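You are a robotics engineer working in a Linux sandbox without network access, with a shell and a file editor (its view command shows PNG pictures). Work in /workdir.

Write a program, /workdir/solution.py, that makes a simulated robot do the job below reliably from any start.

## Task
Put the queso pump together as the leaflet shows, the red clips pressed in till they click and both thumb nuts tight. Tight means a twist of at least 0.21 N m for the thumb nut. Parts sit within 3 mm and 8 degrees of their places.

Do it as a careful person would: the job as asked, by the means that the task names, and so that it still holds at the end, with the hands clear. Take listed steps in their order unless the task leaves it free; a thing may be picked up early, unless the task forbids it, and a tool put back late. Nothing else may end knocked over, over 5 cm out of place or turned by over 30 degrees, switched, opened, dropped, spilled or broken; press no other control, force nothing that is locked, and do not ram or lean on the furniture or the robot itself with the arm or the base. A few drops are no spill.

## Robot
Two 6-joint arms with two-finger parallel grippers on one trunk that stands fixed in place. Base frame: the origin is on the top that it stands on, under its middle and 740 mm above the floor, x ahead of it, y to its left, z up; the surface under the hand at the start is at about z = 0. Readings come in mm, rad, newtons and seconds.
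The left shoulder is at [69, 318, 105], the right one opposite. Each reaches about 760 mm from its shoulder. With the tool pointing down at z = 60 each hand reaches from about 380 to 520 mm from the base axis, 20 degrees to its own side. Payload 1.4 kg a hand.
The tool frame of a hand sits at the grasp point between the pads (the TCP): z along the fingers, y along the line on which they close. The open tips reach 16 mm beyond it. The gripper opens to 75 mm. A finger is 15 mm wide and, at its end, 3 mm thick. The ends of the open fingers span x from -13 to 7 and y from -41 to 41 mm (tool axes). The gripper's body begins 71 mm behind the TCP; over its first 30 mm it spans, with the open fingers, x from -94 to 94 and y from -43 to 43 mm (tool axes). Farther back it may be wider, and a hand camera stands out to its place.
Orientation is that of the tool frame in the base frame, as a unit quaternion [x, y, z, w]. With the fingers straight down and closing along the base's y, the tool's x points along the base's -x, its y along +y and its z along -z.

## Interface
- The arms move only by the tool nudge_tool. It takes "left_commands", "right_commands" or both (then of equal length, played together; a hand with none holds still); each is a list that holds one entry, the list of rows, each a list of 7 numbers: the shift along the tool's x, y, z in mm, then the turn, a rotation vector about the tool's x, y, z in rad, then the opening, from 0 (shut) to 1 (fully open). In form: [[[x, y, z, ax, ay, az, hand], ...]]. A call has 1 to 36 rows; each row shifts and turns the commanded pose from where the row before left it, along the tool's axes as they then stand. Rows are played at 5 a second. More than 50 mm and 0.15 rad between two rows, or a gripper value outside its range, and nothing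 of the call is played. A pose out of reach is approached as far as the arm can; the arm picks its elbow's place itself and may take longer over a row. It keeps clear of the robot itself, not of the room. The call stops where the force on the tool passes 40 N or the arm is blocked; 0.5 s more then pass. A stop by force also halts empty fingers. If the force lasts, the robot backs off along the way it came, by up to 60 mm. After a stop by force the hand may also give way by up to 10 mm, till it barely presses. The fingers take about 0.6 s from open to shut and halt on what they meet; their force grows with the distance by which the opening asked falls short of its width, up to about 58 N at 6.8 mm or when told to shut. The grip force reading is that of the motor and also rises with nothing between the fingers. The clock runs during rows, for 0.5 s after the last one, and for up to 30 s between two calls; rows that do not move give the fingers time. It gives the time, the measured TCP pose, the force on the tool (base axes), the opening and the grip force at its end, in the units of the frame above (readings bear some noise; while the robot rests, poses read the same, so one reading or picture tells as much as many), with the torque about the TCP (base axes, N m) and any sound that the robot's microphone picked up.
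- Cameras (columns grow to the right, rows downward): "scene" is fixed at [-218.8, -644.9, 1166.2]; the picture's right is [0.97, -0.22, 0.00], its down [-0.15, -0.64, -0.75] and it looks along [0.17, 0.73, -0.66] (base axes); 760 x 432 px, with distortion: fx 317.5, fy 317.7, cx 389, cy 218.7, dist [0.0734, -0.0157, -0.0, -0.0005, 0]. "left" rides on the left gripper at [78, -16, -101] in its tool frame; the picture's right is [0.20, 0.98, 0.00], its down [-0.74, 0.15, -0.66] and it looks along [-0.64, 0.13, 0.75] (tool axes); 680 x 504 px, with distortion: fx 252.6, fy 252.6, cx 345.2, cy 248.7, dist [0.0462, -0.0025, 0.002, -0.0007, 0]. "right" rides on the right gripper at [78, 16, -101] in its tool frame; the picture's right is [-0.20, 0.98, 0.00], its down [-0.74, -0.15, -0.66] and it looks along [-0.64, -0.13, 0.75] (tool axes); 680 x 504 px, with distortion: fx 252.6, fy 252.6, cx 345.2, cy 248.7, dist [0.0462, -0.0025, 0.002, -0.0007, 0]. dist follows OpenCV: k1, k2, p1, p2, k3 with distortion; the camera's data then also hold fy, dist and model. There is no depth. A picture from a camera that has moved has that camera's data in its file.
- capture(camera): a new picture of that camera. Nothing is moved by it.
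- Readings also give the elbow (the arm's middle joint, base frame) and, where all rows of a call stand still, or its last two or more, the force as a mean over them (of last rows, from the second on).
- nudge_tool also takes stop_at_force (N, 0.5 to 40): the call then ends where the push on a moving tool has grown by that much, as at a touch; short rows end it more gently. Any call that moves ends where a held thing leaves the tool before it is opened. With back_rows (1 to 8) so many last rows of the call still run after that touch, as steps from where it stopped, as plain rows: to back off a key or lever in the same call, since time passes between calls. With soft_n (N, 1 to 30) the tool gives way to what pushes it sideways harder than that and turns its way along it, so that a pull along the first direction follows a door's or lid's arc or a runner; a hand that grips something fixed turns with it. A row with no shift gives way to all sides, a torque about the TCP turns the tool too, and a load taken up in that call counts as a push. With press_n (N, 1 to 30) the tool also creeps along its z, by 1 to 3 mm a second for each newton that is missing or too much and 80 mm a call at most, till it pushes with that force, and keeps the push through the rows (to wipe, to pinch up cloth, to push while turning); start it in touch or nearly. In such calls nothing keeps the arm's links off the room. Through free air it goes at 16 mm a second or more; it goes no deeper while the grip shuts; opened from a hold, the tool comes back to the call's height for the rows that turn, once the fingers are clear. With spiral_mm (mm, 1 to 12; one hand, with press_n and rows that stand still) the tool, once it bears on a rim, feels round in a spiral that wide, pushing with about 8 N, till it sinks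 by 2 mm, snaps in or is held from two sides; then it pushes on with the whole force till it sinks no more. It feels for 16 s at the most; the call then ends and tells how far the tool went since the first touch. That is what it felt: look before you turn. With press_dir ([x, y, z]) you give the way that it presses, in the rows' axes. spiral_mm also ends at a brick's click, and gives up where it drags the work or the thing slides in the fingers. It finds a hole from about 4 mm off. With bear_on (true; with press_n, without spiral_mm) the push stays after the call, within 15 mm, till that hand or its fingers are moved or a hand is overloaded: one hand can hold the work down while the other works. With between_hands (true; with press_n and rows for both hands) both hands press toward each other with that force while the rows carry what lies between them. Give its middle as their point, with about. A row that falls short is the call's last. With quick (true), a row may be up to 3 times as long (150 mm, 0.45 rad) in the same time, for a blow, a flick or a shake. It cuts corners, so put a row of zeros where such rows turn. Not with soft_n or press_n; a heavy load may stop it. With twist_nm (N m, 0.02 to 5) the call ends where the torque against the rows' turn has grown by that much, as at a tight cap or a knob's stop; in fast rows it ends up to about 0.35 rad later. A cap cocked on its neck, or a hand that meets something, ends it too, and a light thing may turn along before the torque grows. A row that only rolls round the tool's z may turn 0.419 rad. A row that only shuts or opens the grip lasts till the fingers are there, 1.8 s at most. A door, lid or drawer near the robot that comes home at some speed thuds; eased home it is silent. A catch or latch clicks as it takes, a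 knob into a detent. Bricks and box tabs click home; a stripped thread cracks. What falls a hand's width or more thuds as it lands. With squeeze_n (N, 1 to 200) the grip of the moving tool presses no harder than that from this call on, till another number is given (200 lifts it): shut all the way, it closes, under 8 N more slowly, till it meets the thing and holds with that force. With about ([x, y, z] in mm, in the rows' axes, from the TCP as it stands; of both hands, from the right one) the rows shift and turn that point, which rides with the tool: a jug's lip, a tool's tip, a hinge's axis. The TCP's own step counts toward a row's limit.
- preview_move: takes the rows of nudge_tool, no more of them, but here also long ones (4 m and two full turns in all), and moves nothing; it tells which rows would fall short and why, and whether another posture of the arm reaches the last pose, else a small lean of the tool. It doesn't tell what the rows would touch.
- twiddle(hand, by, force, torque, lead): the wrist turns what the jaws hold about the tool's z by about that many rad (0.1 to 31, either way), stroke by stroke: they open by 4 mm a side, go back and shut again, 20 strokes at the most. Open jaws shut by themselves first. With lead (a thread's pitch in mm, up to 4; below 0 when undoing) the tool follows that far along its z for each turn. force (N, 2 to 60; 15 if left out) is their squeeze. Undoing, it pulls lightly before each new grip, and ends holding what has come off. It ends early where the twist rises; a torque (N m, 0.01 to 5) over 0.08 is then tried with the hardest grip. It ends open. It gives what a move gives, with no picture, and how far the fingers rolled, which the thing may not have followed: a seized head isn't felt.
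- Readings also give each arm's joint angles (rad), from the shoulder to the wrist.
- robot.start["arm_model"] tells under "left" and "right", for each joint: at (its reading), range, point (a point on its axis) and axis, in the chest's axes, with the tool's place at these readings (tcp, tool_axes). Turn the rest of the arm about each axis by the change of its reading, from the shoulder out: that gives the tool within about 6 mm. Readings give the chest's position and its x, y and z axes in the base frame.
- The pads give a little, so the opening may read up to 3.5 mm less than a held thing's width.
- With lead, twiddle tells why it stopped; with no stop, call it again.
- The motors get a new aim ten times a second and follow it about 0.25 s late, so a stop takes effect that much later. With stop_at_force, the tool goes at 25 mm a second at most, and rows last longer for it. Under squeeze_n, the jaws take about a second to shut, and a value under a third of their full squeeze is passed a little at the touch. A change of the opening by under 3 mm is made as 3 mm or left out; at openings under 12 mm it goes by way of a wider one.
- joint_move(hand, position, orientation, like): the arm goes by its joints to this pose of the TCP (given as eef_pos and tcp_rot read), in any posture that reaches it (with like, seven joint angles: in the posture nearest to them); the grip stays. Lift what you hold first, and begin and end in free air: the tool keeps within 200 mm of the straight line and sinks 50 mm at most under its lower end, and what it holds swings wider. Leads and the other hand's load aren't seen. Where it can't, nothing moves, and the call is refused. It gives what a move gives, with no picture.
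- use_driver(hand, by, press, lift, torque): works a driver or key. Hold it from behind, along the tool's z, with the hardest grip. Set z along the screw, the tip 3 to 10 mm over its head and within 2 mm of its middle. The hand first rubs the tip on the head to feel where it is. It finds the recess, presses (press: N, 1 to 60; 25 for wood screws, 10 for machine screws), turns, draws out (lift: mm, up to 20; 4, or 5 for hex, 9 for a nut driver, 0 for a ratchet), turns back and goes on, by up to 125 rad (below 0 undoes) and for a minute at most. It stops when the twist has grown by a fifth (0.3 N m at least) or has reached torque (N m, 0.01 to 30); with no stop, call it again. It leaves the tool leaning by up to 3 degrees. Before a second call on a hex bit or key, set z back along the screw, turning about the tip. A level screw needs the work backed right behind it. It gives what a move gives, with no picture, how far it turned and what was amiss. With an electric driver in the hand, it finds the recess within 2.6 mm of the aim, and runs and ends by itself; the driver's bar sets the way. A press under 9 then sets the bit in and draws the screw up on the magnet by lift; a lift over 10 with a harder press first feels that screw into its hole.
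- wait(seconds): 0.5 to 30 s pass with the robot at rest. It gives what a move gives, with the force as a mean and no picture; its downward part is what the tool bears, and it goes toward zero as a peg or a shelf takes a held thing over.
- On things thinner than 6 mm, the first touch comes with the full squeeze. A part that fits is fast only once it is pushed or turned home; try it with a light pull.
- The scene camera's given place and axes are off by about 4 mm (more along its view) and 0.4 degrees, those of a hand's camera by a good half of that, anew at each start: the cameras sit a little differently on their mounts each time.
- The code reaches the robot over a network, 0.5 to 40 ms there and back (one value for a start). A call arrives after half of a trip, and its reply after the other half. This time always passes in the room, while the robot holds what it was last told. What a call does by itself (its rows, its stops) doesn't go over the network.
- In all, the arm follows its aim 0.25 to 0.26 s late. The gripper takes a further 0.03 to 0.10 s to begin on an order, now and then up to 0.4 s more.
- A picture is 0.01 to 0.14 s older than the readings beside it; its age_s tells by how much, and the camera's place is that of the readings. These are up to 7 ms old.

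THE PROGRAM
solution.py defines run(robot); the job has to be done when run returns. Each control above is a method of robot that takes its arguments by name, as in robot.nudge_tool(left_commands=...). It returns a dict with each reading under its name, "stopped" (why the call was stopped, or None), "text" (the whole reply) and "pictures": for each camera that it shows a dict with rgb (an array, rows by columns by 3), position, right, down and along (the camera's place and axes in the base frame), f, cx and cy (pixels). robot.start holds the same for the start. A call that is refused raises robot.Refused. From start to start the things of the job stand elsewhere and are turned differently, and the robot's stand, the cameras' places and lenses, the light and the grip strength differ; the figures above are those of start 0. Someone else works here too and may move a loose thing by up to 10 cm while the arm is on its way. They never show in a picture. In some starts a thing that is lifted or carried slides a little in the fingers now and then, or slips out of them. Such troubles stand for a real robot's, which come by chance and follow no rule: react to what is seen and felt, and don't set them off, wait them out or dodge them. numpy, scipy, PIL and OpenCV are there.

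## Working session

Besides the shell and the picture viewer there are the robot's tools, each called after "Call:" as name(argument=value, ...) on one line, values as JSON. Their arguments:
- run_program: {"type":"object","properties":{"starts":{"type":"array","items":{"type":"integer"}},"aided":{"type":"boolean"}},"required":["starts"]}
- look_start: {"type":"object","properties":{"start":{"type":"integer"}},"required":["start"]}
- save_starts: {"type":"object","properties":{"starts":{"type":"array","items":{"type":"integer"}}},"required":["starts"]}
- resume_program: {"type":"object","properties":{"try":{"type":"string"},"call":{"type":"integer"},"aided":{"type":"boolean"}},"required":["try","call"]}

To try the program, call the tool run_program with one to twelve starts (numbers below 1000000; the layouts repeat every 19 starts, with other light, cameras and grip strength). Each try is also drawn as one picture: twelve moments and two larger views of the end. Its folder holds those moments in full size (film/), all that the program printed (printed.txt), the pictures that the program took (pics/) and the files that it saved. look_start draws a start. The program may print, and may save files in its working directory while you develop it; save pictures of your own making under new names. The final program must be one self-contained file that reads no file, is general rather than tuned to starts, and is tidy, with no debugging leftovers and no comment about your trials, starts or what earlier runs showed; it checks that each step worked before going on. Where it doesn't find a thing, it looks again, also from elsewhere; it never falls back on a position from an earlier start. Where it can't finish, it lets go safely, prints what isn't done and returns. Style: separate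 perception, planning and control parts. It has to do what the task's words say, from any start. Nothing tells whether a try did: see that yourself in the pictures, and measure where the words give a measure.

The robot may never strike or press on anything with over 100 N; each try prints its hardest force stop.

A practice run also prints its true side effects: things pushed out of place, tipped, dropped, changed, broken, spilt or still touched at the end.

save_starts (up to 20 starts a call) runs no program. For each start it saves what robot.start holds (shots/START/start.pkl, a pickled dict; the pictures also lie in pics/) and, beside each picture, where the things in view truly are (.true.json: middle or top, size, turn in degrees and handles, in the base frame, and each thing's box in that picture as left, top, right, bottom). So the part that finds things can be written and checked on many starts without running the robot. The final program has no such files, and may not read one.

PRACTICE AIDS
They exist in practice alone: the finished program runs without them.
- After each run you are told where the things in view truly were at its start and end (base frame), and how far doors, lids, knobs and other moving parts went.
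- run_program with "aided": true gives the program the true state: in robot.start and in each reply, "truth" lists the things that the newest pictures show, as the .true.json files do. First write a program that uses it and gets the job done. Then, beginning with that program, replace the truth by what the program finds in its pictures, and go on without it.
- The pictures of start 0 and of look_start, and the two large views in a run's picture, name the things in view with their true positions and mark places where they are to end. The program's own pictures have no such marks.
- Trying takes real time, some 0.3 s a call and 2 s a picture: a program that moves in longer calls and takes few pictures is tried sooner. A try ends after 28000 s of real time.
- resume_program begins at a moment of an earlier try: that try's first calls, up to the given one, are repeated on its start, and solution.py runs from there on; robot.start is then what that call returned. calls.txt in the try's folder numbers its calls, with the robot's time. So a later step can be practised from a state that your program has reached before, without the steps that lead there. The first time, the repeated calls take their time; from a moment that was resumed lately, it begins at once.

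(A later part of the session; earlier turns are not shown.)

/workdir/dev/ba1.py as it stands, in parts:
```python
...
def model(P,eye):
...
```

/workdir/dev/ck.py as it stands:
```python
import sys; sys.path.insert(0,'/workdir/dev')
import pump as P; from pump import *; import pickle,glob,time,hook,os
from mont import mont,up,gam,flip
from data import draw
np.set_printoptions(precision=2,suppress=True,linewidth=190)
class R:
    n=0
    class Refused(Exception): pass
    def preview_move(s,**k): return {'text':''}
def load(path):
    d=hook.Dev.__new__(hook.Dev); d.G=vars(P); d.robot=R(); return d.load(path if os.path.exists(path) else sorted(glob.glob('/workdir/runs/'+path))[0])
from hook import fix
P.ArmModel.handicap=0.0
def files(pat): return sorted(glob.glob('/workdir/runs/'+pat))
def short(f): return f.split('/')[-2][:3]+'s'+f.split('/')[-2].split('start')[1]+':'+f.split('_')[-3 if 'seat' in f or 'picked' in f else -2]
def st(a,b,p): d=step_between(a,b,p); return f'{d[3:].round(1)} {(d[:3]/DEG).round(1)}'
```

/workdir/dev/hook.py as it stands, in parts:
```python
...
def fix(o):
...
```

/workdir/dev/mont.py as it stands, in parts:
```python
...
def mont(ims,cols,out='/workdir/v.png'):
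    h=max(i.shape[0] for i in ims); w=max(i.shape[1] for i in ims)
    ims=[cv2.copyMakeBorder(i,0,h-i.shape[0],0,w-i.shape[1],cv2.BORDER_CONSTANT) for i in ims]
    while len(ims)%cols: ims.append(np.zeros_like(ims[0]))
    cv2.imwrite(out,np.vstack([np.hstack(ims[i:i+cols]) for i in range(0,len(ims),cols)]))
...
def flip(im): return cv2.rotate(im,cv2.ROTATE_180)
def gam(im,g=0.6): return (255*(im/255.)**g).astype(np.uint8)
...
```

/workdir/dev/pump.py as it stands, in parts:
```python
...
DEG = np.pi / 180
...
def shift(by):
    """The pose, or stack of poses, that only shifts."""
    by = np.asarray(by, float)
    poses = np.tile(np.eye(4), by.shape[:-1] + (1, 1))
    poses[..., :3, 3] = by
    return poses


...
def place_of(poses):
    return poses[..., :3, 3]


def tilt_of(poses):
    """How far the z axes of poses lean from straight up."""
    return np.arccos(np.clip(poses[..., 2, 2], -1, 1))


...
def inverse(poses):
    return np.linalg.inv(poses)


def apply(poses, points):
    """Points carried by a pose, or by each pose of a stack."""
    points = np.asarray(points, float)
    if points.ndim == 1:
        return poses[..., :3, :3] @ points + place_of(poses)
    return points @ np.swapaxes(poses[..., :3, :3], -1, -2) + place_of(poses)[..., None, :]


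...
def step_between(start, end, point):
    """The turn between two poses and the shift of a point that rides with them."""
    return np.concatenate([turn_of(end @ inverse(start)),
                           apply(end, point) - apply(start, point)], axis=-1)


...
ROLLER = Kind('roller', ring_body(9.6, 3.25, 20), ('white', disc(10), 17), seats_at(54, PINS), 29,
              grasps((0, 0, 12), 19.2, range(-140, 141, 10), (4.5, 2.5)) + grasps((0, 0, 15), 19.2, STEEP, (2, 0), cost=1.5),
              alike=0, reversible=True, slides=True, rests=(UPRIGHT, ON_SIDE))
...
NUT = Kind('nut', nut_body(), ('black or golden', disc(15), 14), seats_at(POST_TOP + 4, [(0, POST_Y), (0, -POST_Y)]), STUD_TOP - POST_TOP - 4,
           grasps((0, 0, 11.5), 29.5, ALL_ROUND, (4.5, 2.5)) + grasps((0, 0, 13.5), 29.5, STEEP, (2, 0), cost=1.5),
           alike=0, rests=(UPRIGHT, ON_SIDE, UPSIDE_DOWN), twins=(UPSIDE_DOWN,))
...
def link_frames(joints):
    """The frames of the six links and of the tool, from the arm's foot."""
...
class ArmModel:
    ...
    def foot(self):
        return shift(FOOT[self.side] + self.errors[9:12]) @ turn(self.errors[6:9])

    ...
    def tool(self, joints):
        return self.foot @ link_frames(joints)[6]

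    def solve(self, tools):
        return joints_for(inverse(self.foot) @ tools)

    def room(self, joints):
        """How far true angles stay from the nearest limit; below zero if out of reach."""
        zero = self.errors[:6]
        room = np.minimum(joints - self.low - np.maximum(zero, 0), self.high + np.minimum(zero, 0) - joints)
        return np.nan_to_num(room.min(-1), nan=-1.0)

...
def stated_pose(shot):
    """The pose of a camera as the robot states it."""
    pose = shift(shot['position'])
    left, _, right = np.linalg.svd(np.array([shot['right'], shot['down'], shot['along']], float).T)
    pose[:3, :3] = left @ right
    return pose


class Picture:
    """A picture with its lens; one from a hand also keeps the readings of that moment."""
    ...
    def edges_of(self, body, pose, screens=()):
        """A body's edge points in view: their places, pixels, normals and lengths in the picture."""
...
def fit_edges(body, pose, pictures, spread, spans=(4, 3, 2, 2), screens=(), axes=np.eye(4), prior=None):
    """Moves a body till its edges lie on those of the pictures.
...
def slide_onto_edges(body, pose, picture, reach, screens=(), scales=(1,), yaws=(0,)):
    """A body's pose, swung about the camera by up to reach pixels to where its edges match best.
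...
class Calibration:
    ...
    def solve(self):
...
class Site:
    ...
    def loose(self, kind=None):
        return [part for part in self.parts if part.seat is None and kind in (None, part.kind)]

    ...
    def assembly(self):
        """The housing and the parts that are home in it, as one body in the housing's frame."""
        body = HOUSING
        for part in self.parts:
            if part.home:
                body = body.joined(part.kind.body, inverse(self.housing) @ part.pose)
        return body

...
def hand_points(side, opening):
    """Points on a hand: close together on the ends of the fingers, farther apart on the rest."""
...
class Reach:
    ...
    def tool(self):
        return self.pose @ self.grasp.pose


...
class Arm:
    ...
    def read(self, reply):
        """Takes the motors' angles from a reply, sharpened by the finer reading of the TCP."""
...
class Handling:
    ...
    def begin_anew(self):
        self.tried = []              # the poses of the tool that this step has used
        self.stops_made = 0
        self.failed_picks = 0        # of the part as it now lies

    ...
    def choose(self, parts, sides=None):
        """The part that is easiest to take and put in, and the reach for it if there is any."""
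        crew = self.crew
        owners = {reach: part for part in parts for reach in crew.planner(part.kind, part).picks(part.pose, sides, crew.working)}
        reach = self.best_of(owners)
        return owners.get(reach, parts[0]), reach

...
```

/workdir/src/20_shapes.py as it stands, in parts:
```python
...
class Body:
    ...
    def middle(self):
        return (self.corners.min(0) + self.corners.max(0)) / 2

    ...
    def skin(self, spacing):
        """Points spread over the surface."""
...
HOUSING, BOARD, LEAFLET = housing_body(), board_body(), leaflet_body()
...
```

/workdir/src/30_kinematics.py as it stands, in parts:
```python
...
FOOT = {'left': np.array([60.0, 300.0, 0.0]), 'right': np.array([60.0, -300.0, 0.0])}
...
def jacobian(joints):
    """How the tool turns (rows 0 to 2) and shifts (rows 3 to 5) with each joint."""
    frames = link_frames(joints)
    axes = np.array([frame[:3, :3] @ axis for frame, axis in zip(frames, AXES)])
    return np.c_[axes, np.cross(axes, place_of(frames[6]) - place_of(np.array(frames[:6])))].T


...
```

```bash
cd /workdir; L(){ echo "== $1"; awk -F'[][ ]' -v a=$2 -v b=$3 '$2>=a && $2<=b' runs/032_start$1/log.txt | grep -v "outright" | cut -c1-170; }; L 236 96 200 | grep -v "follow_part\|choose"| head -75
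```

```text
== 236
[96 185s]  first_held 0.58/854 [-0.7  0.1 -1.5] [ 1.3  0.6 -0.8]deg w 46.4 ov15
[98 187s]  follow_held 0.46/857 0.32/877 [ 0.  0. -0.] [ 0.   0.  -0.1]deg w 46.4 ov16
[98 187s] places 12 left cost 0.3 seat 0 w 48/62 at [347. 339.  91.] lean 11
[102 196s]   run () tip miss [-0.1 -0.2 -1.2] [-0.2  0.5 -0.4]deg F [1.8 0.2 0.7]
[103 196s]  follow_held 0.65/852 0.36/853 [-0.2 -0.1  0.1] [-0.5  0.4  0.1]deg w 46.4 ov17
[103 196s]   housing 0.89/2089 [-0.1  0.7  0.1] [ 0.2 -0.1  0.1]deg
[105 200s]   run () tip miss [-0.1  0.  -0. ] [ 0.1 -0.1  0.2]deg F [1.5 0.7 0.7]
[106 200s]  follow_held 0.59/855 0.31/848 [ 0.  -0.  -0.1] [-0.3  0.  -0.2]deg w 46.4 ov18
[106 200s]   housing 0.89/2080 [-0.1  0.7 -0. ] [ 0.2 -0.1  0.1]deg
[108 205s]   run (11.5,) tip miss [-0.3  0.1 -7.1] [ 0.  -0.8  0.1]deg F [0.4 0.4 3.9]
[109 209s]   wiggle (3,) [345.7 339.7 127.8] F [-0.7  2.   3.3]
[110 214s]   wiggle (5,) [345.5 339.9 128. ] F [-1.9  0.7 -0.5]
[111 218s]   wiggle (7,) [345.5 340.  128. ] F [-2.9  0.9  1.3]
[112 220s]   run (18.5,) tip miss [-0.3  0.  -7.1] [ 0.1 -1.2  0.1]deg F [0.5 1.  9.2]
[113 224s]   wiggle (3,) [345.  339.8 127.7] F [-2.3  0.2  5.8]
[114 228s]   wiggle (5,) [345.5 340.  127.7] F [-4.2  1.2  5.5]
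[115 232s]   wiggle (7,) [345.2 340.1 127.7] F [-2.8  1.   6.8]
[115 232s] !! rotor: it sticks 37 mm above its seat
[118 235s]  follow_held 0.53/859 0.36/886 [0. 0. 0.] [ 0.1  0.1 -0.1]deg w 46.4 ov19
[118 235s] places 12 left cost 0.3 seat 0 w 48/62 at [346. 339.  91.] lean 11
[122 244s]   run () tip miss [ 0.  -0.3 -1.3] [-0.3  0.3 -0.1]deg F [2.  0.6 0.6]
[123 244s]  follow_held 0.44/869 0.35/850 [-0.2  0.1  0.1] [0.2 0.1 0.2]deg w 46.4 ov20
[123 244s]   housing 0.87/2127 [-0.2  0.8 -0. ] [ 0.  -0.1  0. ]deg
[125 248s]   run () tip miss [-0.  -0.2 -0.4] [-0.2 -0.1 -0.1]deg F [ 1.6  0.9 -0.1]
[126 248s]  follow_held 0.62/854 0.36/858 [-0. -0. -0.] [ 0.  -0.2  0.4]deg w 46.4 ov21
[126 248s]   housing 0.88/2116 [-0.4  0.7  0. ] [-0.1 -0.1  0.1]deg
[128 253s]   run (11.5,) tip miss [ 0.2 -0.6 -7. ] [ 0.4 -0.4  0.2]deg F [1.7 1.7 4. ]
[129 257s]   wiggle (3,) [345.4 344.7 128. ] F [-0.3  0.4  1.5]
[130 261s]   wiggle (5,) [345.2 344.7 128.1] F [-3.1 -0.4  0.6]
[131 266s]   wiggle (7,) [345.2 344.9 128. ] F [-2.1  0.3  0.8]
[132 267s]   run (18.5,) tip miss [-0.1 -0.2 -7.2] [ 0.2 -1.2 -0.1]deg F [-2.2  0.5  9.2]
[133 271s]   wiggle (3,) [345.  344.8 127.9] F [-1.7  0.   5.5]
[134 276s]   wiggle (5,) [344.9 344.6 128. ] F [-3.9  0.3  6.1]
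[135 280s]   wiggle (7,) [344.9 344.7 127.9] F [-3.6  0.9  5.2]
[135 280s] !! rotor: it sticks 37 mm above its seat
[138 283s]  follow_held 0.64/856 0.39/864 [ 0.1 -0.  -0.2] [-0.   0.   0.1]deg w 46.4 ov22
[138 283s] places 12 left cost 0.3 seat 0 w 48/62 at [346. 339.  91.] lean 11
[142 291s]   run () tip miss [-1.2  0.  -2. ] [-0.3  0.6  0.2]deg F [1.1 0.4 1. ]
[143 291s]  follow_held 0.60/857 0.34/867 [ 0.2  0.  -0.1] [ 0.   0.  -0.1]deg w 46.3 ov23
[143 291s]   housing 0.90/2078 [-0.1  0.8 -0. ] [ 0.2 -0.1  0.1]deg
[145 295s]   run () tip miss [ 0.8 -0.8  0.7] [-0.  -0.1 -0.3]deg F [1.2 0.5 1.9]
[146 295s]  follow_held 0.59/858 0.33/862 [-0.1 -0.   0. ] [-0.2  0.   0.1]deg w 46.3 ov24
[146 295s]   housing 0.89/2082 [-0.   0.8  0.2] [ 0.2 -0.1  0.1]deg
[148 299s]   run () tip miss [-0.1 -0.3 -0.3] [ 0.1 -0.   0.1]deg F [1.3 0.5 1.1]
[149 299s]  follow_held 0.59/859 0.31/850 [ 0.  -0.  -0.1] [-0.2 -0.1 -0.3]deg w 46.3 ov25
[149 299s]   housing 0.90/2097 [-0.1  0.5  0. ] [ 0.1 -0.1  0. ]deg
[151 304s]   run (11.5,) tip miss [-0.1  0.2 -6.8] [-0.1 -0.   0. ]deg F [2.  1.5 4.4]
[152 308s]   wiggle (3,) [345.7 339.8 128. ] F [-1.8  0.1  2.4]
[153 313s]   wiggle (5,) [345.8 340.1 128.1] F [-2.7  1.2  1.9]
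[154 317s]   wiggle (7,) [345.9 339.9 128.1] F [-3.6  1.   1.3]
[155 319s]   run (18.5,) tip miss [-0.1  0.1 -7.1] [ 0.1 -0.8 -0.4]deg F [ 0.4  0.9 11.5]
[156 323s]   wiggle (3,) [345.6 340.  127.9] F [0.6 0.4 6.8]
[157 327s]   wiggle (5,) [345.6 340.2 127.8] F [-4.  -0.7  5. ]
[158 332s]   wiggle (7,) [345.4 340.1 127.9] F [-3.8  1.   5.7]
[158 332s] !! rotor: it sticks 37 mm above its seat
[160 334s] places 75 left cost 3.5 seat None w 48/62 at [227. 587.  42.] lean 11
[163 339s]  follow_held 0.63/865 0.65/854 [-0.  -0.   0.1] [ 0.3  0.1 -0. ]deg w 46.3 ov26
[170 352s]  land miss [-1.  -0.  -0.3]
[172 354s]  first_held 0.77/877 [ 0.8  0.  -1. ] [0.3 0.1 0.1]deg w 46.7 ov28
[174 356s]  follow_held 0.76/880 0.76/880 [-0. -0.  0.] [-0.   0.1  0. ]deg w 46.7 ov29
[174 356s] places 12 left cost 0.3 seat 0 w 48/62 at [347. 340.  92.] lean 10
[178 368s]   run () tip miss [ 0.6 -0.6 -1.6] [-0.5  0.2 -0. ]deg F [2.7 0.5 0.8]
[179 368s]  follow_held 0.77/880 0.77/880 [-0.1  0.1 -0.1] [-0.1  0.2 -0.2]deg w 46.7 ov30
[179 368s]   housing 0.89/2130 [-0.1  0.9  0.2] [-0.  -0.2  0.1]deg
[181 372s]   run () tip miss [-1.2 -0.5 -0. ] [ 0.2  0.1 -0.3]deg F [1.7 0.9 0.8]
[182 372s]  follow_held 0.78/880 0.78/880 [ 0.  0. -0.] [0.1 0.  0.1]deg w 46.7 ov31
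[182 372s]   housing 0.88/2089 [-0.2  0.9  0.1] [ 0.  -0.2  0. ]deg
[184 376s]   run () tip miss [ 0.1 -0.4 -0.3] [0.2 0.1 0.2]deg F [2.1 0.7 0.3]
[185 376s]  follow_held 0.76/880 0.76/880 [-0. -0.  0.] [ 0.  -0.   0.1]deg w 46.7 ov32
[185 376s]   housing 0.90/2104 [-0.1  0.3 -0.1] [ 0.  -0.1 -0.1]deg
[187 381s]   run (11.5,) tip miss [  0.4   0.2 -10.6] [-0.4 -0.2  0.1]deg F [ 1.3  0.8 -0.3]
[188 382s]   run (18.5,) tip miss [  0.3   0.1 -16.2] [-0.4 -0.1  0.1]deg F [0.8 1.2 0.6]
[189 384s]   run (28.5,) tip miss [  0.1  -0.5 -27.8] [-0.  -0.  -0.2]deg F [1.5 1.1 0.6]
[190 385s]   run (38.5,) tip miss [ -0.3   0.  -37.9] [ 0.  -0.1  0.2]deg F [0.3 0.1 0.8]
```

```bash
cd /workdir; L(){ echo "== $1"; awk -F'[][ ]' -v a=$2 -v b=$3 '$2>=a && $2<=b' runs/032_start$1/log.txt | grep -v "outright\|  run " | cut -c1-170; }; L 233 755 778; L 235 843 880; L 244 682 704; L 233 138 150;  L 231 172 184
```

```text
== 233
[763 1563s]   housing 0.78/1189 [0. 0. 0.] [0. 0. 0.]deg
[763 1563s] !! nut: the housing is not where it was
[769 1575s] housing again [325.  -51.7  13.7] -0.4
[769 1575s] DONE nut
[771 1593s]   housing 0.71/1286 [0. 0. 0.] [-0. -0. -0.]deg
[775 1601s]  land miss [-0.6  1.5 -0.7]
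[777 1606s]   twist 0.08 span 115
== 235
[843 1692s]  first_held 0.75/218 [-1.1 -0.  -1.7] [ 0.4 -0.4 -0.1]deg w 29.0 ov190
[845 1694s]  follow_held 0.92/217 0.94/212 [-0.4 -0.1  0.5] [ 0.1  0.1 -0. ]deg w 29.0 ov191
[845 1694s] places 18 right cost 0.8 seat 0 w 30/44 at [345.  20. 134.] lean 20
[850 1701s]  follow_held 0.86/216 0.87/214 [-0.3 -0.1  0.4] [-0.1  0.2  0. ]deg w 29.0 ov192
[850 1701s] !! nut: the housing is not where it was
[859 1721s] housing again [351.4 -47.8  13.5] 0.6
[860 1721s]  follow_held 0.87/214 0.86/214 [-0.1 -0.   0.2] [-0.   0.1  0. ]deg w 29.0 ov193
[860 1721s] places 21 right cost 0.8 seat 0 w 30/44 at [345.  19. 136.] lean 20
[864 1740s]  follow_held 0.80/214 0.80/216 [-0.1 -0.   0.1] [-0.1 -0.1  0. ]deg w 29.0 ov194
[864 1740s] !! nut: the housing is not where it was
[873 1760s] housing again [350.1 -47.5  13.6] 0.8
[874 1760s]  follow_held 0.77/216 0.77/216 [ 0.1 -0.  -0. ] [-0.1  0.1  0. ]deg w 29.0 ov195
[874 1760s] places 18 right cost 0.8 seat 0 w 30/44 at [344.  20. 137.] lean 20
[878 1778s]  follow_held 0.93/214 0.93/214 [-0.   0.1 -0. ] [ 0.1 -0.9 -0. ]deg w 29.0 ov196
[878 1778s]   housing 0.76/403 [ 0.7 -0.3 -0.6] [ 0.2 -0.  -0.3]deg
== 244
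[682 1368s]  land miss [-0.6  1.1  0.5]
[684 1370s]  first_held 0.81/228 [-0.2 -0.  -1. ] [ 0.1 -0.2 -0.1]deg w 28.7 ov151
[686 1371s]  follow_held 0.96/227 0.96/226 [-0.3 -0.1  0.3] [-0.1 -0.1  0. ]deg w 28.7 ov152
[686 1371s] places 33 right cost 0.7 seat 1 w 30/44 at [296.  78. 136.] lean 20
[690 1379s]  follow_held 0.82/226 0.82/223 [-0.2 -0.   0.3] [ 0.1  0.4 -0. ]deg w 28.7 ov153
[690 1379s] !! nut: the housing is not where it was
[700 1402s] housing again [227.8  80.8  12.4] 91.6
[701 1402s]  follow_held 0.86/222 0.86/221 [-0.1 -0.   0.1] [-0.1  0.   0. ]deg w 28.7 ov154
[701 1402s] places 38 right cost 0.8 seat 1 w 30/44 at [296.  77. 138.] lean 20
== 233
[139 262s]  follow_part roller True 0.84/195 0.86/195 [ 467.4 -173.4   22.3] tilt 0 ov17
[139 262s] choose roller right cost 0.4 seat 0 w 19/33 at [ 464. -174.   35.] lean 10
[145 272s]  land miss [-1.2  0.2  6.1]
[145 272s] !! roller: the fingers stop 6 mm from their place
[146 274s] choose roller right cost 0.7 seat 0 w 19/33 at [ 167. -359.   34.] lean 10
[146 274s] choose roller right cost 0.7 seat 0 w 19/33 at [ 167. -359.   34.] lean 10
[150 284s]  follow_part roller True 0.86/434 0.88/192 [ 167.4 -362.8   20.9] tilt 0 ov18
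[150 284s] inspected roller ['ov19', 'ov20']
[150 284s] choose roller right cost 0.7 seat 0 w 19/33 at [ 166. -360.   34.] lean 10
[150 284s] choose roller right cost 0.7 seat 0 w 19/33 at [ 166. -360.   34.] lean 10
== 231
[172 332s]   housing 0.89/2598 [0.  0.3 0.1] [ 0.1 -0.  -0.1]deg
[172 332s]   housing 0.87/2337 [-0.1  0.1  0.3] [ 0.1  0.  -0. ]deg
[172 332s]  at seat roller 0.86 [-1.3 -1.8 -0.7] [ 0.  -0.4  0.8]deg ['ov29', 'ov30']
[172 332s] DONE roller
[172 332s] choose roller left cost 1.2 seat 0 w 19/33 at [447. 475.  35.] lean 10
[174 336s]  follow_part roller True 0.85/196 0.88/197 [449.7 475.8  20.9] tilt 0 ov31
[174 336s] choose roller left cost 0.9 seat 0 w 19/33 at [447. 476.  34.] lean 10
[180 346s]  land miss [3.3 1.4 6. ]
[180 346s] !! roller: the fingers stop 7 mm from their place
[181 348s] choose roller left cost 1.2 seat 0 w 19/33 at [448. 473.  34.] lean 10
```

```bash
cd /workdir; L(){ echo "== $1"; awk -F'[][ ]' -v a=$2 -v b=$3 '$2>=a && $2<=b' runs/032_start$1/log.txt | grep -v "outright\|  run " | cut -c1-170; }; L 231 181 192; L 233 178 200; sed -n '174,181p' runs/032_start231/calls.txt | cut -c1-250; cat dev/rec.py | head -30; ls runs/032_start231/pics | grep png | awk -F_ '$1>=172 && $1<=190' | tr '\n' ' '; ls runs/032_start233/pics | grep png | awk -F_ '$1>=136 && $1<=200' | tr '\n' ' '
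```

```text
== 231
[181 348s] choose roller left cost 1.2 seat 0 w 19/33 at [448. 473.  34.] lean 10
[185 354s]  follow_part roller True 0.85/409 0.89/208 [450.2 475.8  21.2] tilt 0 ov32
[185 354s] inspected roller ['ov33', 'ov34']
[185 354s] choose roller left cost 1.1 seat 0 w 19/33 at [448. 473.  34.] lean 10
[187 358s]  follow_part roller True 0.88/198 0.92/197 [449.7 475.5  21.4] tilt 2 ov35
[187 358s] choose roller left cost 1.0 seat 0 w 19/33 at [448. 473.  34.] lean 12
[189 362s]  land miss [ 1.9 -0.2  0.8]
[191 364s]  first_held 0.83/137 [-1.   0.6  0.4] [-0.2  0.3 -0.1]deg w 18.0 ov36
== 233
[179 332s]   housing 0.91/2475 [-0.4  0.2  0.4] [0.1 0.  0. ]deg
[179 332s]   housing 0.89/2348 [0.1 0.  0.8] [ 0.2 -0.   0.1]deg
[179 332s]  at seat roller 0.86 [-1.1 -0.3  0.6] [ 0.6 -0.1  0.3]deg ['ov26', 'ov27']
[179 332s] DONE roller
[179 332s] choose roller right cost 0.7 seat 0 w 19/33 at [ 464. -174.   35.] lean 10
[181 337s]  follow_part roller True 0.87/191 0.91/191 [ 467.6 -173.4   22. ] tilt 0 ov28
[181 337s] choose roller right cost 0.5 seat 0 w 19/33 at [ 465. -174.   35.] lean 10
[187 347s]  land miss [-3.1 -0.9  5.1]
[187 347s] !! roller: the fingers stop 6 mm from their place
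[188 348s] choose roller right cost 1.3 seat 0 w 19/33 at [ 465. -175.   37.] lean 10
[192 355s]  follow_part roller True 0.79/397 0.86/197 [ 467.3 -173.8   22.2] tilt 0 ov29
[192 355s] inspected roller ['ov30', 'ov31']
[192 355s] choose roller right cost 1.2 seat 0 w 19/31 at [ 465. -176.   35.] lean 10
[194 361s]  follow_part roller True 0.83/192 0.85/191 [ 467.7 -173.2   22.2] tilt 0 ov32
[194 361s] choose roller right cost 1.1 seat 0 w 19/33 at [ 466. -176.   37.] lean 10
[200 371s]  land miss [-1.9 -1.4  1.4]
174 335.7 s capture
175 337.4 s nudge_tool
176 340.2 s nudge_tool
177 341.3 s nudge_tool
178 343.1 s nudge_tool
179 344.3 s nudge_tool
180 346.0 s nudge_tool
181 347.6 s nudge_tool
"""development: records every call and reply"""
import pickle,time,os
class Rec:
    def __init__(s,robot,record=True):
        s.r=robot; s.start=robot.start; s.Refused=robot.Refused; s.f=open('rec.pkl' if record else os.devnull,'wb'); pickle.dump(('start',{},robot.start),s.f); s.n=0; s.time=robot.start.get('time',0); s.truth=[]; s.last=None
    def __getattr__(s,name):
        fn=getattr(s.r,name)
        def call(**kw):
            s.n+=1
            try: r=fn(**kw)
            except s.Refused as e:
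                pickle.dump((name,kw,('refused',str(e))),s.f); s.f.flush(); raise
            s.time=r.get('time',s.time); s.truth=r.get('truth') or s.truth; s.last=r
            pickle.dump((name,kw,r),s.f); s.f.flush(); return r
        return call
def load(path):
    out=[]
    with open(path,'rb') as f:
        while True:
            try: out.append(pickle.load(f))
            except EOFError: return out
177_left.png 179_left.png 184_left.png 187_left.png 139_right.png 141_right.png 146_right.png 149_right.png 161_right.png 164_right.png 166_right.png 176_right.png 179_right.png 181_right.png 185_right.png 187_right.png 193_right.png 196_right.png 
```

```bash
cd /workdir; cat > dev/t_x.py <<'E'
from ck import *
ims=[]
for run,n in (('032_start231',179),('032_start233',141),('032_start233',187),('032_start233',196)):
    f=glob.glob(f'/workdir/runs/{run}/pics/{n:03d}_*.png')[0]; ims.append(flip(gam(cv2.imread(f),.75)))
mont(ims,2)
E
cd dev; OMP_NUM_THREADS=1 python3 t_x.py; grep -n "LEAFLET" ../src/20_shapes.py; grep -n "def leaflet_body" -A12 ../src/20_shapes.py
```

```text
132:LEAFLET_ON_BOARD = shift((74.5, 0, BOARD_TOP))
273:HOUSING, BOARD, LEAFLET = housing_body(), board_body(), leaflet_body()
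263:def leaflet_body():
264-    """The leaflet on its stand: a wedge with the frame at the middle of its lower front edge."""
265-    body = Body(spacing=12.0)
266-    face = np.array([(0, -210, 0), (0, 210, 0), (193, 210, 265), (193, -210, 265)])
267-    body.solid(face, face * (1, 1, 0))
268-    for pair in zip(face, np.roll(face, 1, 0)):
269-        body.line(*pair)
270-    return body
271-
272-
273-HOUSING, BOARD, LEAFLET = housing_body(), board_body(), leaflet_body()
274-
275-FULL_OPENING = 75.0
```

View /workdir/v.png

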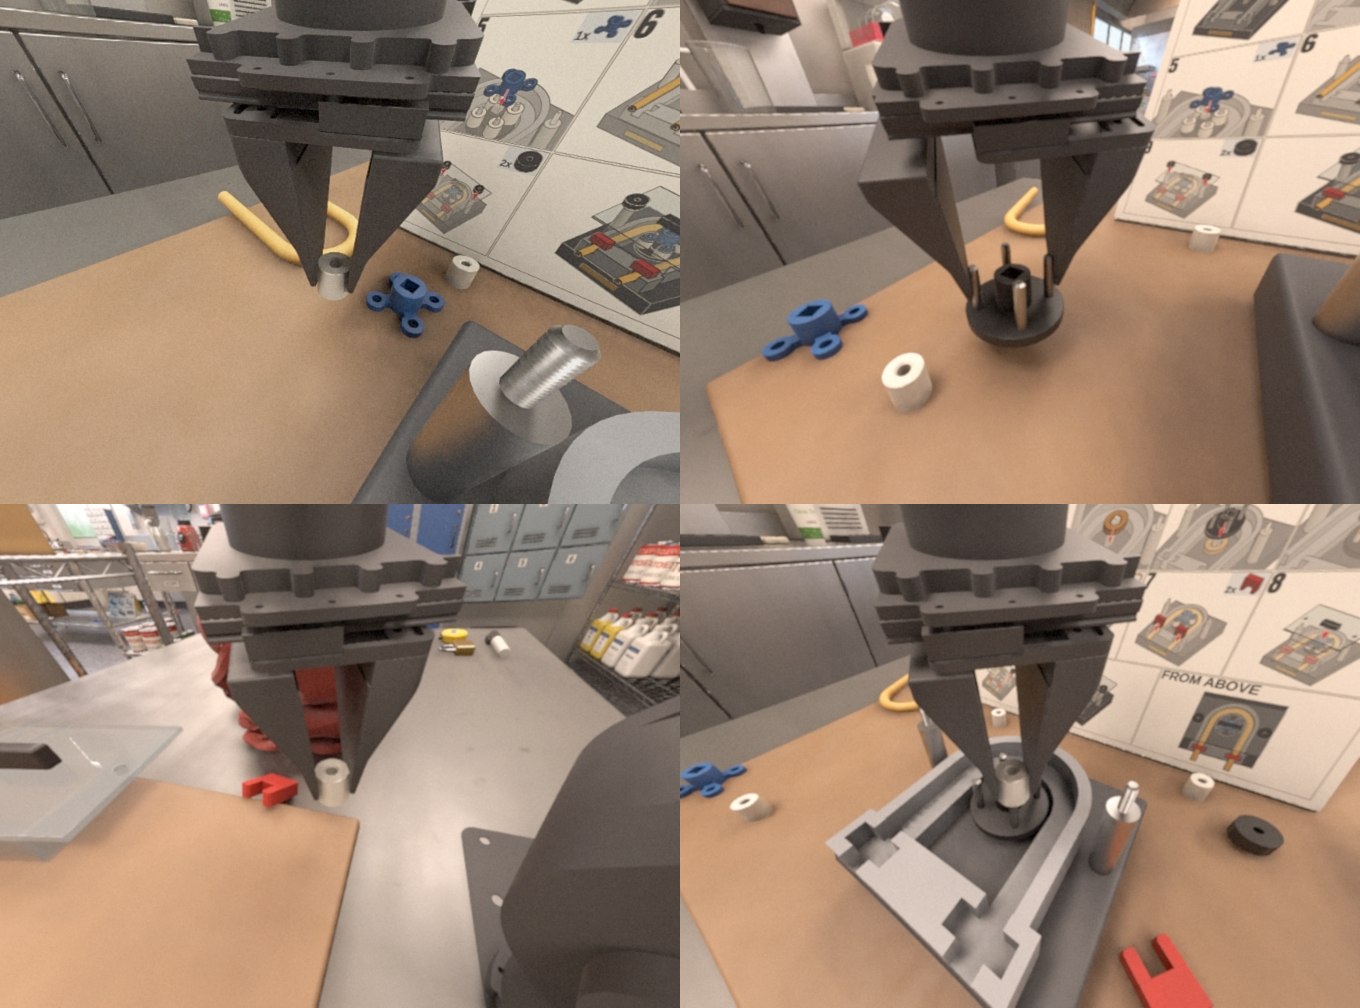

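```bash
cd /workdir; sed -n 275,299p src/20_shapes.py; cat > dev/t_x.py <<'E'
from ck import *
for pat,near in (('032_start231/ck_0172_roller*',(450,476)),('032_start233/ck_0179_roller*',(467,-173))):
    job=fix(load(files(pat)[0])); job.handling.begin_anew(); site=job.site
    part=min(site.loose(ROLLER),key=lambda p:norm(p.middle[:2]-near))
    _,r=job.handling.choose([part]); ends,rest=hand_points(r.side,round(r.opening))
    pts=apply(r.tool,np.vstack([ends,rest])); loc=apply(inverse(site.leaflet),pts)
    gap=(-loc[:,0]*265+loc[:,2]*193)/np.hypot(265,193); i=gap.argmin()
    print(r.side,place_of(r.tool),'x axis',r.tool[:3,0],'y',r.tool[:3,1],'z',r.tool[:3,2],'gap',gap[i],np.vstack([ends,rest])[i],loc[i])
    q=job.crew.arms[r.side].model.solve(r.tool); print(q, job.crew.arms[r.side].model.room(q))
    fr=job.crew.arms[r.side].model.foot@np.array(link_frames(q)); loc=apply(inverse(site.leaflet),place_of(fr)); print((-loc[:,0]*265+loc[:,2]*193)/np.hypot(265,193))
    for p in site.parts:
        d=norm(pts[:,None]-apply(p.pose,p.kind.skin),axis=2).min()
        if d<40: print('  ',p.kind.name,p.middle,d)
    print('  housing',norm(pts[:,None]-apply(site.housing,HOUSING.skin(6.)),axis=2).min())
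E
cd dev; OMP_NUM_THREADS=1 python3 t_x.py; grep -h "land miss" ../runs/03[12]*/log.txt | awk -F'[][]' '{print $4}' | awk '{if ($3>2.5) print}' | wc -l; grep -h "land miss" ../runs/03[12]*/log.txt | wc -l; grep -B1 "land miss" ../runs/03[12]*/log.txt | grep -v outright | awk '/choose/{c=$0} /land miss/{s=$0; sub(/.*miss \[/,"",s); sub(/\]/,"",s); split(s,a," "); if (a[3]>2.0) print substr($1,9,13), s, "|", substr(c,index(c,"choose"))}'
```

```text
FULL_OPENING = 75.0
FINGERTIP = np.array([-1.0, 0.0, 16.0])
# A finger's sections in the tool frame: z, least and greatest x, thickness.
FINGER = ((16, -7, 5, 3), (0, -15, 7.5, 5.5), (-12, -21, 9, 8), (-30, -34, 10, 16.5),
          (-50, -48, 10, 27), (-62, -66, 10, 29))


def fingers_body(opening, sections=FINGER):
    body = Body()
    for side in (1, -1):
        cuts = [lifted(rectangle(x0, x1, side * opening / 2, side * (opening / 2 + thick)), z)
                for z, x0, x1, thick in sections]
        for pair in zip(cuts, cuts[1:]):
            body.solid(*pair)
    return body


@lru_cache(maxsize=None)
def hand_body(opening, sections=FINGER):
    """The fingers, their slides and the gripper's body."""
    body = fingers_body(opening, sections)
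    body.block(rectangle(-92, 10, -opening / 2 - 29, opening / 2 + 29), -71, -62)
    body.block(rectangle(-94, 6, -45, 45), -105, -71)
    body.block(ring(33, around(12), (-44, 0)), -195, -105)
    return body
left [447.28 474.92  34.79] x axis [-0.98 -0.08 -0.17] y [-0.08  1.   -0.  ] z [ 0.17  0.01 -0.98] gap 26.284986036227007 [ -7.  -19.5  16. ] [-26.23  88.32   8.63]
[ 0.41  0.66 -0.25  1.02 -0.05  0.33] 0.518302169406017
[340.73 389.41 395.68 185.45 132.91 132.91  43.2 ]
   retainer [397.6  492.32  20.91] 27.373820432486678
   roller [450.26 475.14  21.64] 6.9272229910351495
  housing 11.669404450852268
right [ 464.41 -173.73   35.49] x axis [-0.98 -0.12 -0.18] y [-0.12  0.99 -0.  ] z [ 0.17  0.02 -0.98] gap 24.100830017128903 [ -7.  -19.5  16. ] [ -22.96 -140.94    9.42]
[ 0.3   0.64 -0.23  1.01 -0.02  0.17] 0.5261231000277691
[342.43 390.73 399.41 185.   132.09 132.09  42.44]
   nut [ 432.52 -213.84   20.17] 18.5086074390915
   roller [ 467.4  -173.36   22.34] 6.927222991035117
  housing 25.437605832338004
17
513
031_start213/  0.5  1.7 10.  | choose bush left cost 2.1 seat 0 w 35/47 at [466. 413.  30.] lean 10
031_start213/  1.2 -1.6  3.1 | choose clip left cost 7.4 seat 0 w 32/44 at [230. 182.  30.] lean 40
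031_start214/ -1.2 -1.1  4.  | choose roller right cost 0.4 seat 0 w 19/33 at [ 463. -173.   35.] lean 10
031_start219/ 0.6 2.  6.9 | choose clip left cost 7.6 seat 0 w 32/44 at [309. 556.  30.] lean 43
031_start221/  0.3 -2.4  2.2 | choose roller right cost 10.5 seat 0 w 19/31 at [ 231. -404.   18.] lean 20
031_start221/ 0.2 0.3 5.2 | choose roller left cost 6.8 seat 0 w 19/31 at [214. 159.  30.] lean 43
031_start221/ 0.  0.2 3.1 | choose retainer right cost 0.6 seat 0 w 23/37 at [288. 103.  38.] lean 10
031_start221/ -3.9 -1.8  3.7 | choose clip right cost 10.7 seat 0 w 32/46 at [468. -80.  31.] lean 10
031_start223/ 0.5 0.6 2.6 | choose roller left cost 0.4 seat 0 w 19/33 at [239. 653.  35.] lean 10
031_start223/ -1.7 -0.9  2.1 | choose clip left cost 7.5 seat 0 w 32/44 at [197. 196.  30.] lean 40
031_start228/ -0.3 -0.1  4.8 | choose roller left cost 6.0 seat 0 w 19/33 at [143. 676.  19.] lean 42
031_start230/ 11.5 -1.2 24.5 | choose clip left cost 6.8 seat 0 w 32/44 at [220. 544.  29.] lean 40
032_start231/ 3.3 1.4 6.  | choose roller left cost 0.9 seat 0 w 19/33 at [447. 476.  34.] lean 10
032_start231/ 0.9 0.7 2.9 | choose roller left cost 6.9 seat 0 w 19/31 at [189. 607.  30.] lean 40
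032_start231/ -0.5  2.3  2.2 | choose retainer left cost 0.4 seat 0 w 23/37 at [393. 491.  38.] lean 10
032_start232/  0.3 -0.8  4.5 | choose roller left cost 5.7 seat 0 w 19/33 at [133. 481.  19.] lean 42
032_start232/  0.8 -1.1  2.2 | choose tube left cost 4.4 seat 0 w 14/28 at [454. 623.  31.] lean 20
032_start233/ -1.2  0.2  6.1 | choose roller right cost 0.4 seat 0 w 19/33 at [ 464. -174.   35.] lean 10
032_start233/ -3.1 -0.9  5.1 | choose roller right cost 0.5 seat 0 w 19/33 at [ 465. -174.   35.] lean 10
032_start234/ -1.   0.1  3.  | choose clip left cost 7.0 seat 0 w 32/44 at [ 83. 477.  18.] lean 41
032_start248/  0.5 -0.   2.3 | choose nut right cost 1.0 seat 0 w 30/44 at [178. -20.  34.] lean 20
032_start249/ 0.2 0.9 2.8 | choose clip left cost 7.4 seat 0 w 32/44 at [238. 575.  30.] lean 40
```

```bash
cd /workdir; cat > dev/t_x.py <<'E'
from ck import *
import re
for d in files('03[12]_start*')+files('024_start*'):
    log=open(d+'/log.txt').read().split('\n')
    lands=[(int(l[1:].split()[0]),np.array(l.split('miss [')[1].rstrip(']').split(),float)) for l in log if 'land miss' in l]
    for f in sorted(glob.glob(d+'/ck_*_picked*')):
        n=int(os.path.basename(f).split('_')[1]); job=fix(load(f)); h=job.crew.held; site=job.site; r=h.origin
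        loc=apply(inverse(site.leaflet),place_of(r.tool))
        if loc[0]<-75 or abs(loc[1])>230: continue
        m=[x for k,x in lands if k<=n][-1]
        ends,rest=hand_points(r.side,round(r.opening)); pts=apply(r.tool,rest)
        cam=apply(r.tool,(78,0,-101)); back=apply(inverse(site.leaflet),apply(r.tool,(-94,0,-71)))
        print(short(f),h.kind.name,r.side[0],loc.round(),'yaw',round(np.arctan2(*r.tool[1::-1,0])/DEG),'lean',round(180-tilt_of(r.tool)/DEG),'back',back.round(),'housing',round(norm(pts[:,None]-apply(site.housing,HOUSING.skin(8.)),axis=2).min()),'miss',m)
E
cd dev; OMP_NUM_THREADS=1 python3 t_x.py | awk '{print}' | sort -k4.2 | cut -c1-150 | head -60
```

```text
032s233:0203 roller r [ -34. -125.   26.] yaw -130 lean 10 back [ 17. -63. 112.] housing 47 miss [-1.9 -1.4  1.4]
031s214:0156 roller r [ -36. -122.   24.] yaw -173 lean 10 back [  43. -112.  110.] housing 25 miss [-1.2 -1.1  4. ]
032s237:0482 nut l [ -66. -178.   24.] yaw 168 lean 10 back [  13. -194.  110.] housing 61 miss [ 1.  -0.8  0. ]
032s233:0614 nut r [ -70. -164.   23.] yaw -171 lean 10 back [   9. -151.  109.] housing 46 miss [1.  1.1 1.7]
031s214:0584 nut r [ -71. -163.   23.] yaw -162 lean 10 back [   5. -138.  109.] housing 49 miss [ 1.7 -0.1  0. ]
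032s231:0192 roller l [-36. 105.  23.] yaw -121 lean 12 back [  7. 169. 112.] housing 26 miss [ 1.9 -0.2  0.8]
032s233:0302 roller r [-36. 121.  24.] yaw -20 lean 20 back [-142.  159.   58.] housing 21 miss [-0.  -0.4 -1.2]
032s248:0241 roller l [-37. 111.  22.] yaw 155 lean 20 back [ 21.  84. 121.] housing 34 miss [-1.4  0.6 -0.3]
024s210:0228 roller l [-37. 112.  23.] yaw 152 lean 20 back [ 20.  82. 121.] housing 34 miss [ 0.5  1.7 -1.3]
031s214:0257 roller l [-38. 122.  24.] yaw 144 lean 20 back [ 14.  85. 123.] housing 38 miss [-0.6 -1.3 -0.1]
031s213:0058 bush l [-42.  62.  19.] yaw -124 lean 10 back [  2. 129. 105.] housing 22 miss [ 0.  -0.7  0.5]
024s203:0362 clip l [-44. -87.  21.] yaw -91 lean 4 back [-38.   4.  95.] housing 28 miss [ 0.2 -2.8 -0. ]
032s232:0048 bush l [-45.  64.  19.] yaw -170 lean 10 back [ 34.  78. 105.] housing 14 miss [-1.3 -0.9  1.6]
031s222:0420 clip l [-45. -87.  19.] yaw -91 lean 0 back [-42.   7.  90.] housing 23 miss [ 0.8 -1.5  1.2]
031s221:0516 clip r [-47. -25.  20.] yaw -102 lean 10 back [-30.  53. 107.] housing 17 miss [ 0.4 -0.   1.2]
024s202:0546 clip r [-47. -26.  20.] yaw -102 lean 10 back [-30.  53. 106.] housing 17 miss [-0.7  1.1 -1. ]
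032s248:0520 nut r [-49. -43.  23.] yaw -115 lean 10 back [-15.  29. 110.] housing 19 miss [ 0.1  0.5 -0.1]
024s210:0684 nut r [-50. -45.  22.] yaw -101 lean 20 back [-38.  18. 121.] housing 15 miss [-2.3 -0.2 -3.2]
032s235:0373 tube l [-50. 147.  19.] yaw 90 lean 0 back [-50.  53.  90.] housing 35 miss [-0.8 -0.6  0.8]
032s233:0084 bush r [-51.  50.  20.] yaw -94 lean 20 back [-47. 114. 119.] housing 13 miss [-0.9 -1.1 -0.5]
032s236:0673 nut l [-51. -86.  22.] yaw -150 lean 10 back [ 19. -45. 108.] housing 24 miss [-0.1  0.7  0.5]
024s210:0282 tube l [-51. 146.  20.] yaw 90 lean 0 back [-51.  52.  91.] housing 34 miss [ 0.1 -0.8 -0.2]
032s248:0306 tube l [-51. 148.  20.] yaw 90 lean 0 back [-51.  54.  91.] housing 35 miss [ 0.8  3.2 -0.3]
031s216:0073 bush l [-52.  92.  20.] yaw -103 lean 10 back [-28. 194.  74.] housing 21 miss [0.6 1.  0.3]
024s205:0771 nut l [-52. -14.  25.] yaw 110 lean 10 back [ -14. -111.   79.] housing 23 miss [ 1.5 -0.4  0.3]
031s214:0080 bush r [-54.  56.  19.] yaw 106 lean 0 back [-28. -34.  90.] housing 13 miss [ 0.5 -1.7  0.1]
032s235:0076 bush l [-55.  96.  19.] yaw 110 lean 20 back [-33.  36. 118.] housing 17 miss [ 1.1  0.9 -0.6]
032s237:0084 rotor l [-56.  35.  33.] yaw -123 lean 10 back [-12. 103. 119.] housing 21 miss [0.5 0.9 0.1]
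031s221:0542 clip r [-57. -19.  19.] yaw -100 lean 10 back [-43.  60. 106.] housing 9 miss [-0.5  0.8 -1.1]
024s208:0189 roller l [-58. 117.  23.] yaw -56 lean 0 back [-111.  195.   94.] housing 28 miss [-1.2  0.2 -0.9]
031s227:0162 roller l [-58. 118.  23.] yaw 104 lean 0 back [-36.  27.  94.] housing 26 miss [-1.6  1.2  0. ]
031s221:0123 rotor l [-60.  84.  33.] yaw 132 lean 20 back [-17.  36. 131.] housing 17 miss [-0.7 -2.   0.3]
024s202:0124 rotor l [-60.  85.  33.] yaw 132 lean 20 back [-17.  37. 131.] housing 17 miss [-0.3 -1.1  0.6]
031s227:0074 rotor l [-65. 216.  34.] yaw -117 lean 10 back [-28. 287. 120.] housing 55 miss [-2.5  1.  -1. ]
031s225:0340 tube l [-65. 217.  21.] yaw 83 lean 10 back [-75. 137. 107.] housing 128 miss [-0.4 -0.4 -0.8]
024s203:0713 nut l [-66.  -5.  23.] yaw -152 lean 0 back [18. 38. 94.] housing 19 miss [-2.5  0.3  0.4]
031s222:0633 nut l [-66.  -6.  23.] yaw -142 lean 0 back [ 9. 52. 94.] housing 16 miss [0.3 0.5 1.2]
032s244:0246 roller l [-66. 141.  23.] yaw 54 lean 0 back [-120.   64.   94.] housing 80 miss [-1.3 -0.6  1.5]
024s206:0167 roller l [-69. 142.  23.] yaw 168 lean 10 back [ 10. 126. 109.] housing 67 miss [-0.9 -0.1 -1.8]
031s225:0184 roller l [-70. 141.  23.] yaw 165 lean 10 back [  8. 121. 109.] housing 69 miss [ 0.1  1.2 -0.2]
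032s234:0596 nut l [-73. -88.  24.] yaw -175 lean 10 back [  7. -81. 110.] housing 29 miss [1.2 0.8 0.4]
```

```bash
cd /workdir; sed -n 86,129p src/30_kinematics.py; cat >> dev/ck.py <<'E'
def picture_at(run,call,job):
    """the picture of a capture call, placed by the arm's model in a checkpoint"""
    import json; from PIL import Image
    caps=[int(l.split()[0]) for l in open(f'/workdir/runs/{run}/calls.txt') if l.strip().endswith('capture')]
    fs=sorted((f for f in glob.glob(f'/workdir/runs/{run}/pics/*.png') if not os.path.basename(f).startswith('000')),key=lambda f:int(os.path.basename(f).split('_')[0]))
    f=fs[caps.index(call)]; shot=json.load(open(f[:-3]+'json')); shot['rgb']=np.array(Image.open(f).convert('RGB'))
    arm=job.crew.arms[f.split('_')[-1][:-4]]; tool=stated_pose(shot)@inverse(arm.model.mount); q=arm.model.solve(tool)
    for _ in range(8):
        T=link_frames(q)[6]; want=shift(-FOOT[arm.side])@tool; q=q+np.linalg.solve(jacobian(q),step_between(T,want,np.zeros(3)))
    return Picture(shot,arm.model,q,np.zeros(6),arm.width)
E
cat > dev/t_x.py <<'E'
from ck import *
ims=[]
for run,ck,call in (('032_start235','0843',850),('032_start235','0843',864),('032_start244','0684',690),('032_start244','0685',690)):
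    f=files(f'{run}/ck_{ck[:3]}*_picked_nut*')
    if not f or ck=='0685': continue
    job=fix(load(f[0])); site=job.site; pic=picture_at(run,call,job); held=[(NUT.body,pic.tool@inverse(job.crew.held.grasp.pose))]
    def fitted(body, hiding, reach):
        screens = [(part.kind.body, part.pose) for part in hiding] + list(held)
        start = slide_onto_edges(body, site.housing, pic, reach, screens)
        return fit_edges(body, start, [pic], (0.004, 0.004, 0.02, 3, 3, 0.8), (4, 3, 2, 2), screens, prior=site.housing),screens
    a,sa=fitted(HOUSING,site.parts,6); b,sb=fitted(site.assembly(),[p for p in site.parts if not p.home],12)
    print(run,call,[(round(x.support,2),round(x.length),st(site.housing,x.pose,100*Z)) for x in (a,b)])
    for body,fit,sc in ((HOUSING,a,sa),(site.assembly(),b,sb)):
        im=gam(np.ascontiguousarray(pic.rgb[:,:,::-1]),.75)
        for u in pic.edges_of(body,fit.pose,sc)[1]: cv2.circle(im,(int(u[0]),int(u[1])),1,(0,255,0),-1)
        ims.append(flip(im))
mont(ims[:2]+ims[4:],2)
E
cd dev; OMP_NUM_THREADS=1 python3 t_x.py
```

```text
    USUAL = np.r_[np.zeros(7), -0.85 * DEG, np.zeros(10), GIVE, PLAY]
    SPREAD = np.r_[np.array([1, 1, 1, 3, 3, 3, 0.3, 0.3, 0.1]) * DEG, 12, 6, 5,
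                   np.full(3, 0.3 * DEG), np.full(3, 2.0), GIVE / 2 + 1e-5, PLAY / 2]

    def __init__(self, side, ranges, mount, sample_picture):
        self.side, self.mount, self.sample_picture = side, mount, sample_picture
        limits = (np.array(ranges)[READ_JOINTS].T - UPRIGHT_READING) * MIRROR[side]
        self.low, self.high = limits.min(0), limits.max(0)
        self.errors = self.USUAL.copy()
        self.handicap = 0.0          # a cost on the arm's work, if its errors are less well known

    @property
    def foot(self):
        return shift(FOOT[self.side] + self.errors[9:12]) @ turn(self.errors[6:9])

    @property
    def camera(self):
        """The camera's pose in the tool frame."""
        return moved(self.mount, self.errors[12:18], place_of(self.mount))

    def slip(self, joints, heading):
        """True angles less read ones, after the motors last went the way of heading (-1 to 1)."""
        load = gravity_torques(joints)
        slack = np.clip(load / 0.05 - heading, -1, 1)
        return self.errors[:6] + self.errors[18:24] * load + self.errors[24:] * slack

    def tool(self, joints):
        return self.foot @ link_frames(joints)[6]

    def solve(self, tools):
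        return joints_for(inverse(self.foot) @ tools)

    def room(self, joints):
        """How far true angles stay from the nearest limit; below zero if out of reach."""
        zero = self.errors[:6]
        room = np.minimum(joints - self.low - np.maximum(zero, 0), self.high + np.minimum(zero, 0) - joints)
        return np.nan_to_num(room.min(-1), nan=-1.0)

    def raised(self, joints, height, outward=0.0):
        """The posture with the tool higher and farther out by so much, and the wrist's joints as they were."""
        joints, by = joints.copy(), height * Z + apply(turn(Z, joints[0]), outward * X)
        for _ in range(4):
            joints[1:3] += np.linalg.lstsq(jacobian(joints)[3:, 1:3], by / 4, rcond=None)[0]
        return joints
032_start235 850 [(np.float64(0.76), 87, '[0.3 0.  0.3] [ 0.   0.  -0.3]'), (np.float64(0.49), 1664, '[ 0.9  0.9 -0. ] [ 0.4 -0.2  0.2]')]
032_start235 864 [(np.float64(0.82), 127, '[ 0.3  0.2 -0. ] [ 0.1 -0.  -0.2]'), (np.float64(0.55), 1888, '[ 1.3  0.4 -0.4] [ 0.7 -0.3 -0. ]')]
032_start244 690 [(np.float64(0.64), 218, '[ 0.8 -0.  -0.2] [ 0.  -0.1 -0.2]'), (np.float64(0.49), 1903, '[1.1 0.9 1.3] [-0.  -0.1 -0.5]')]
```

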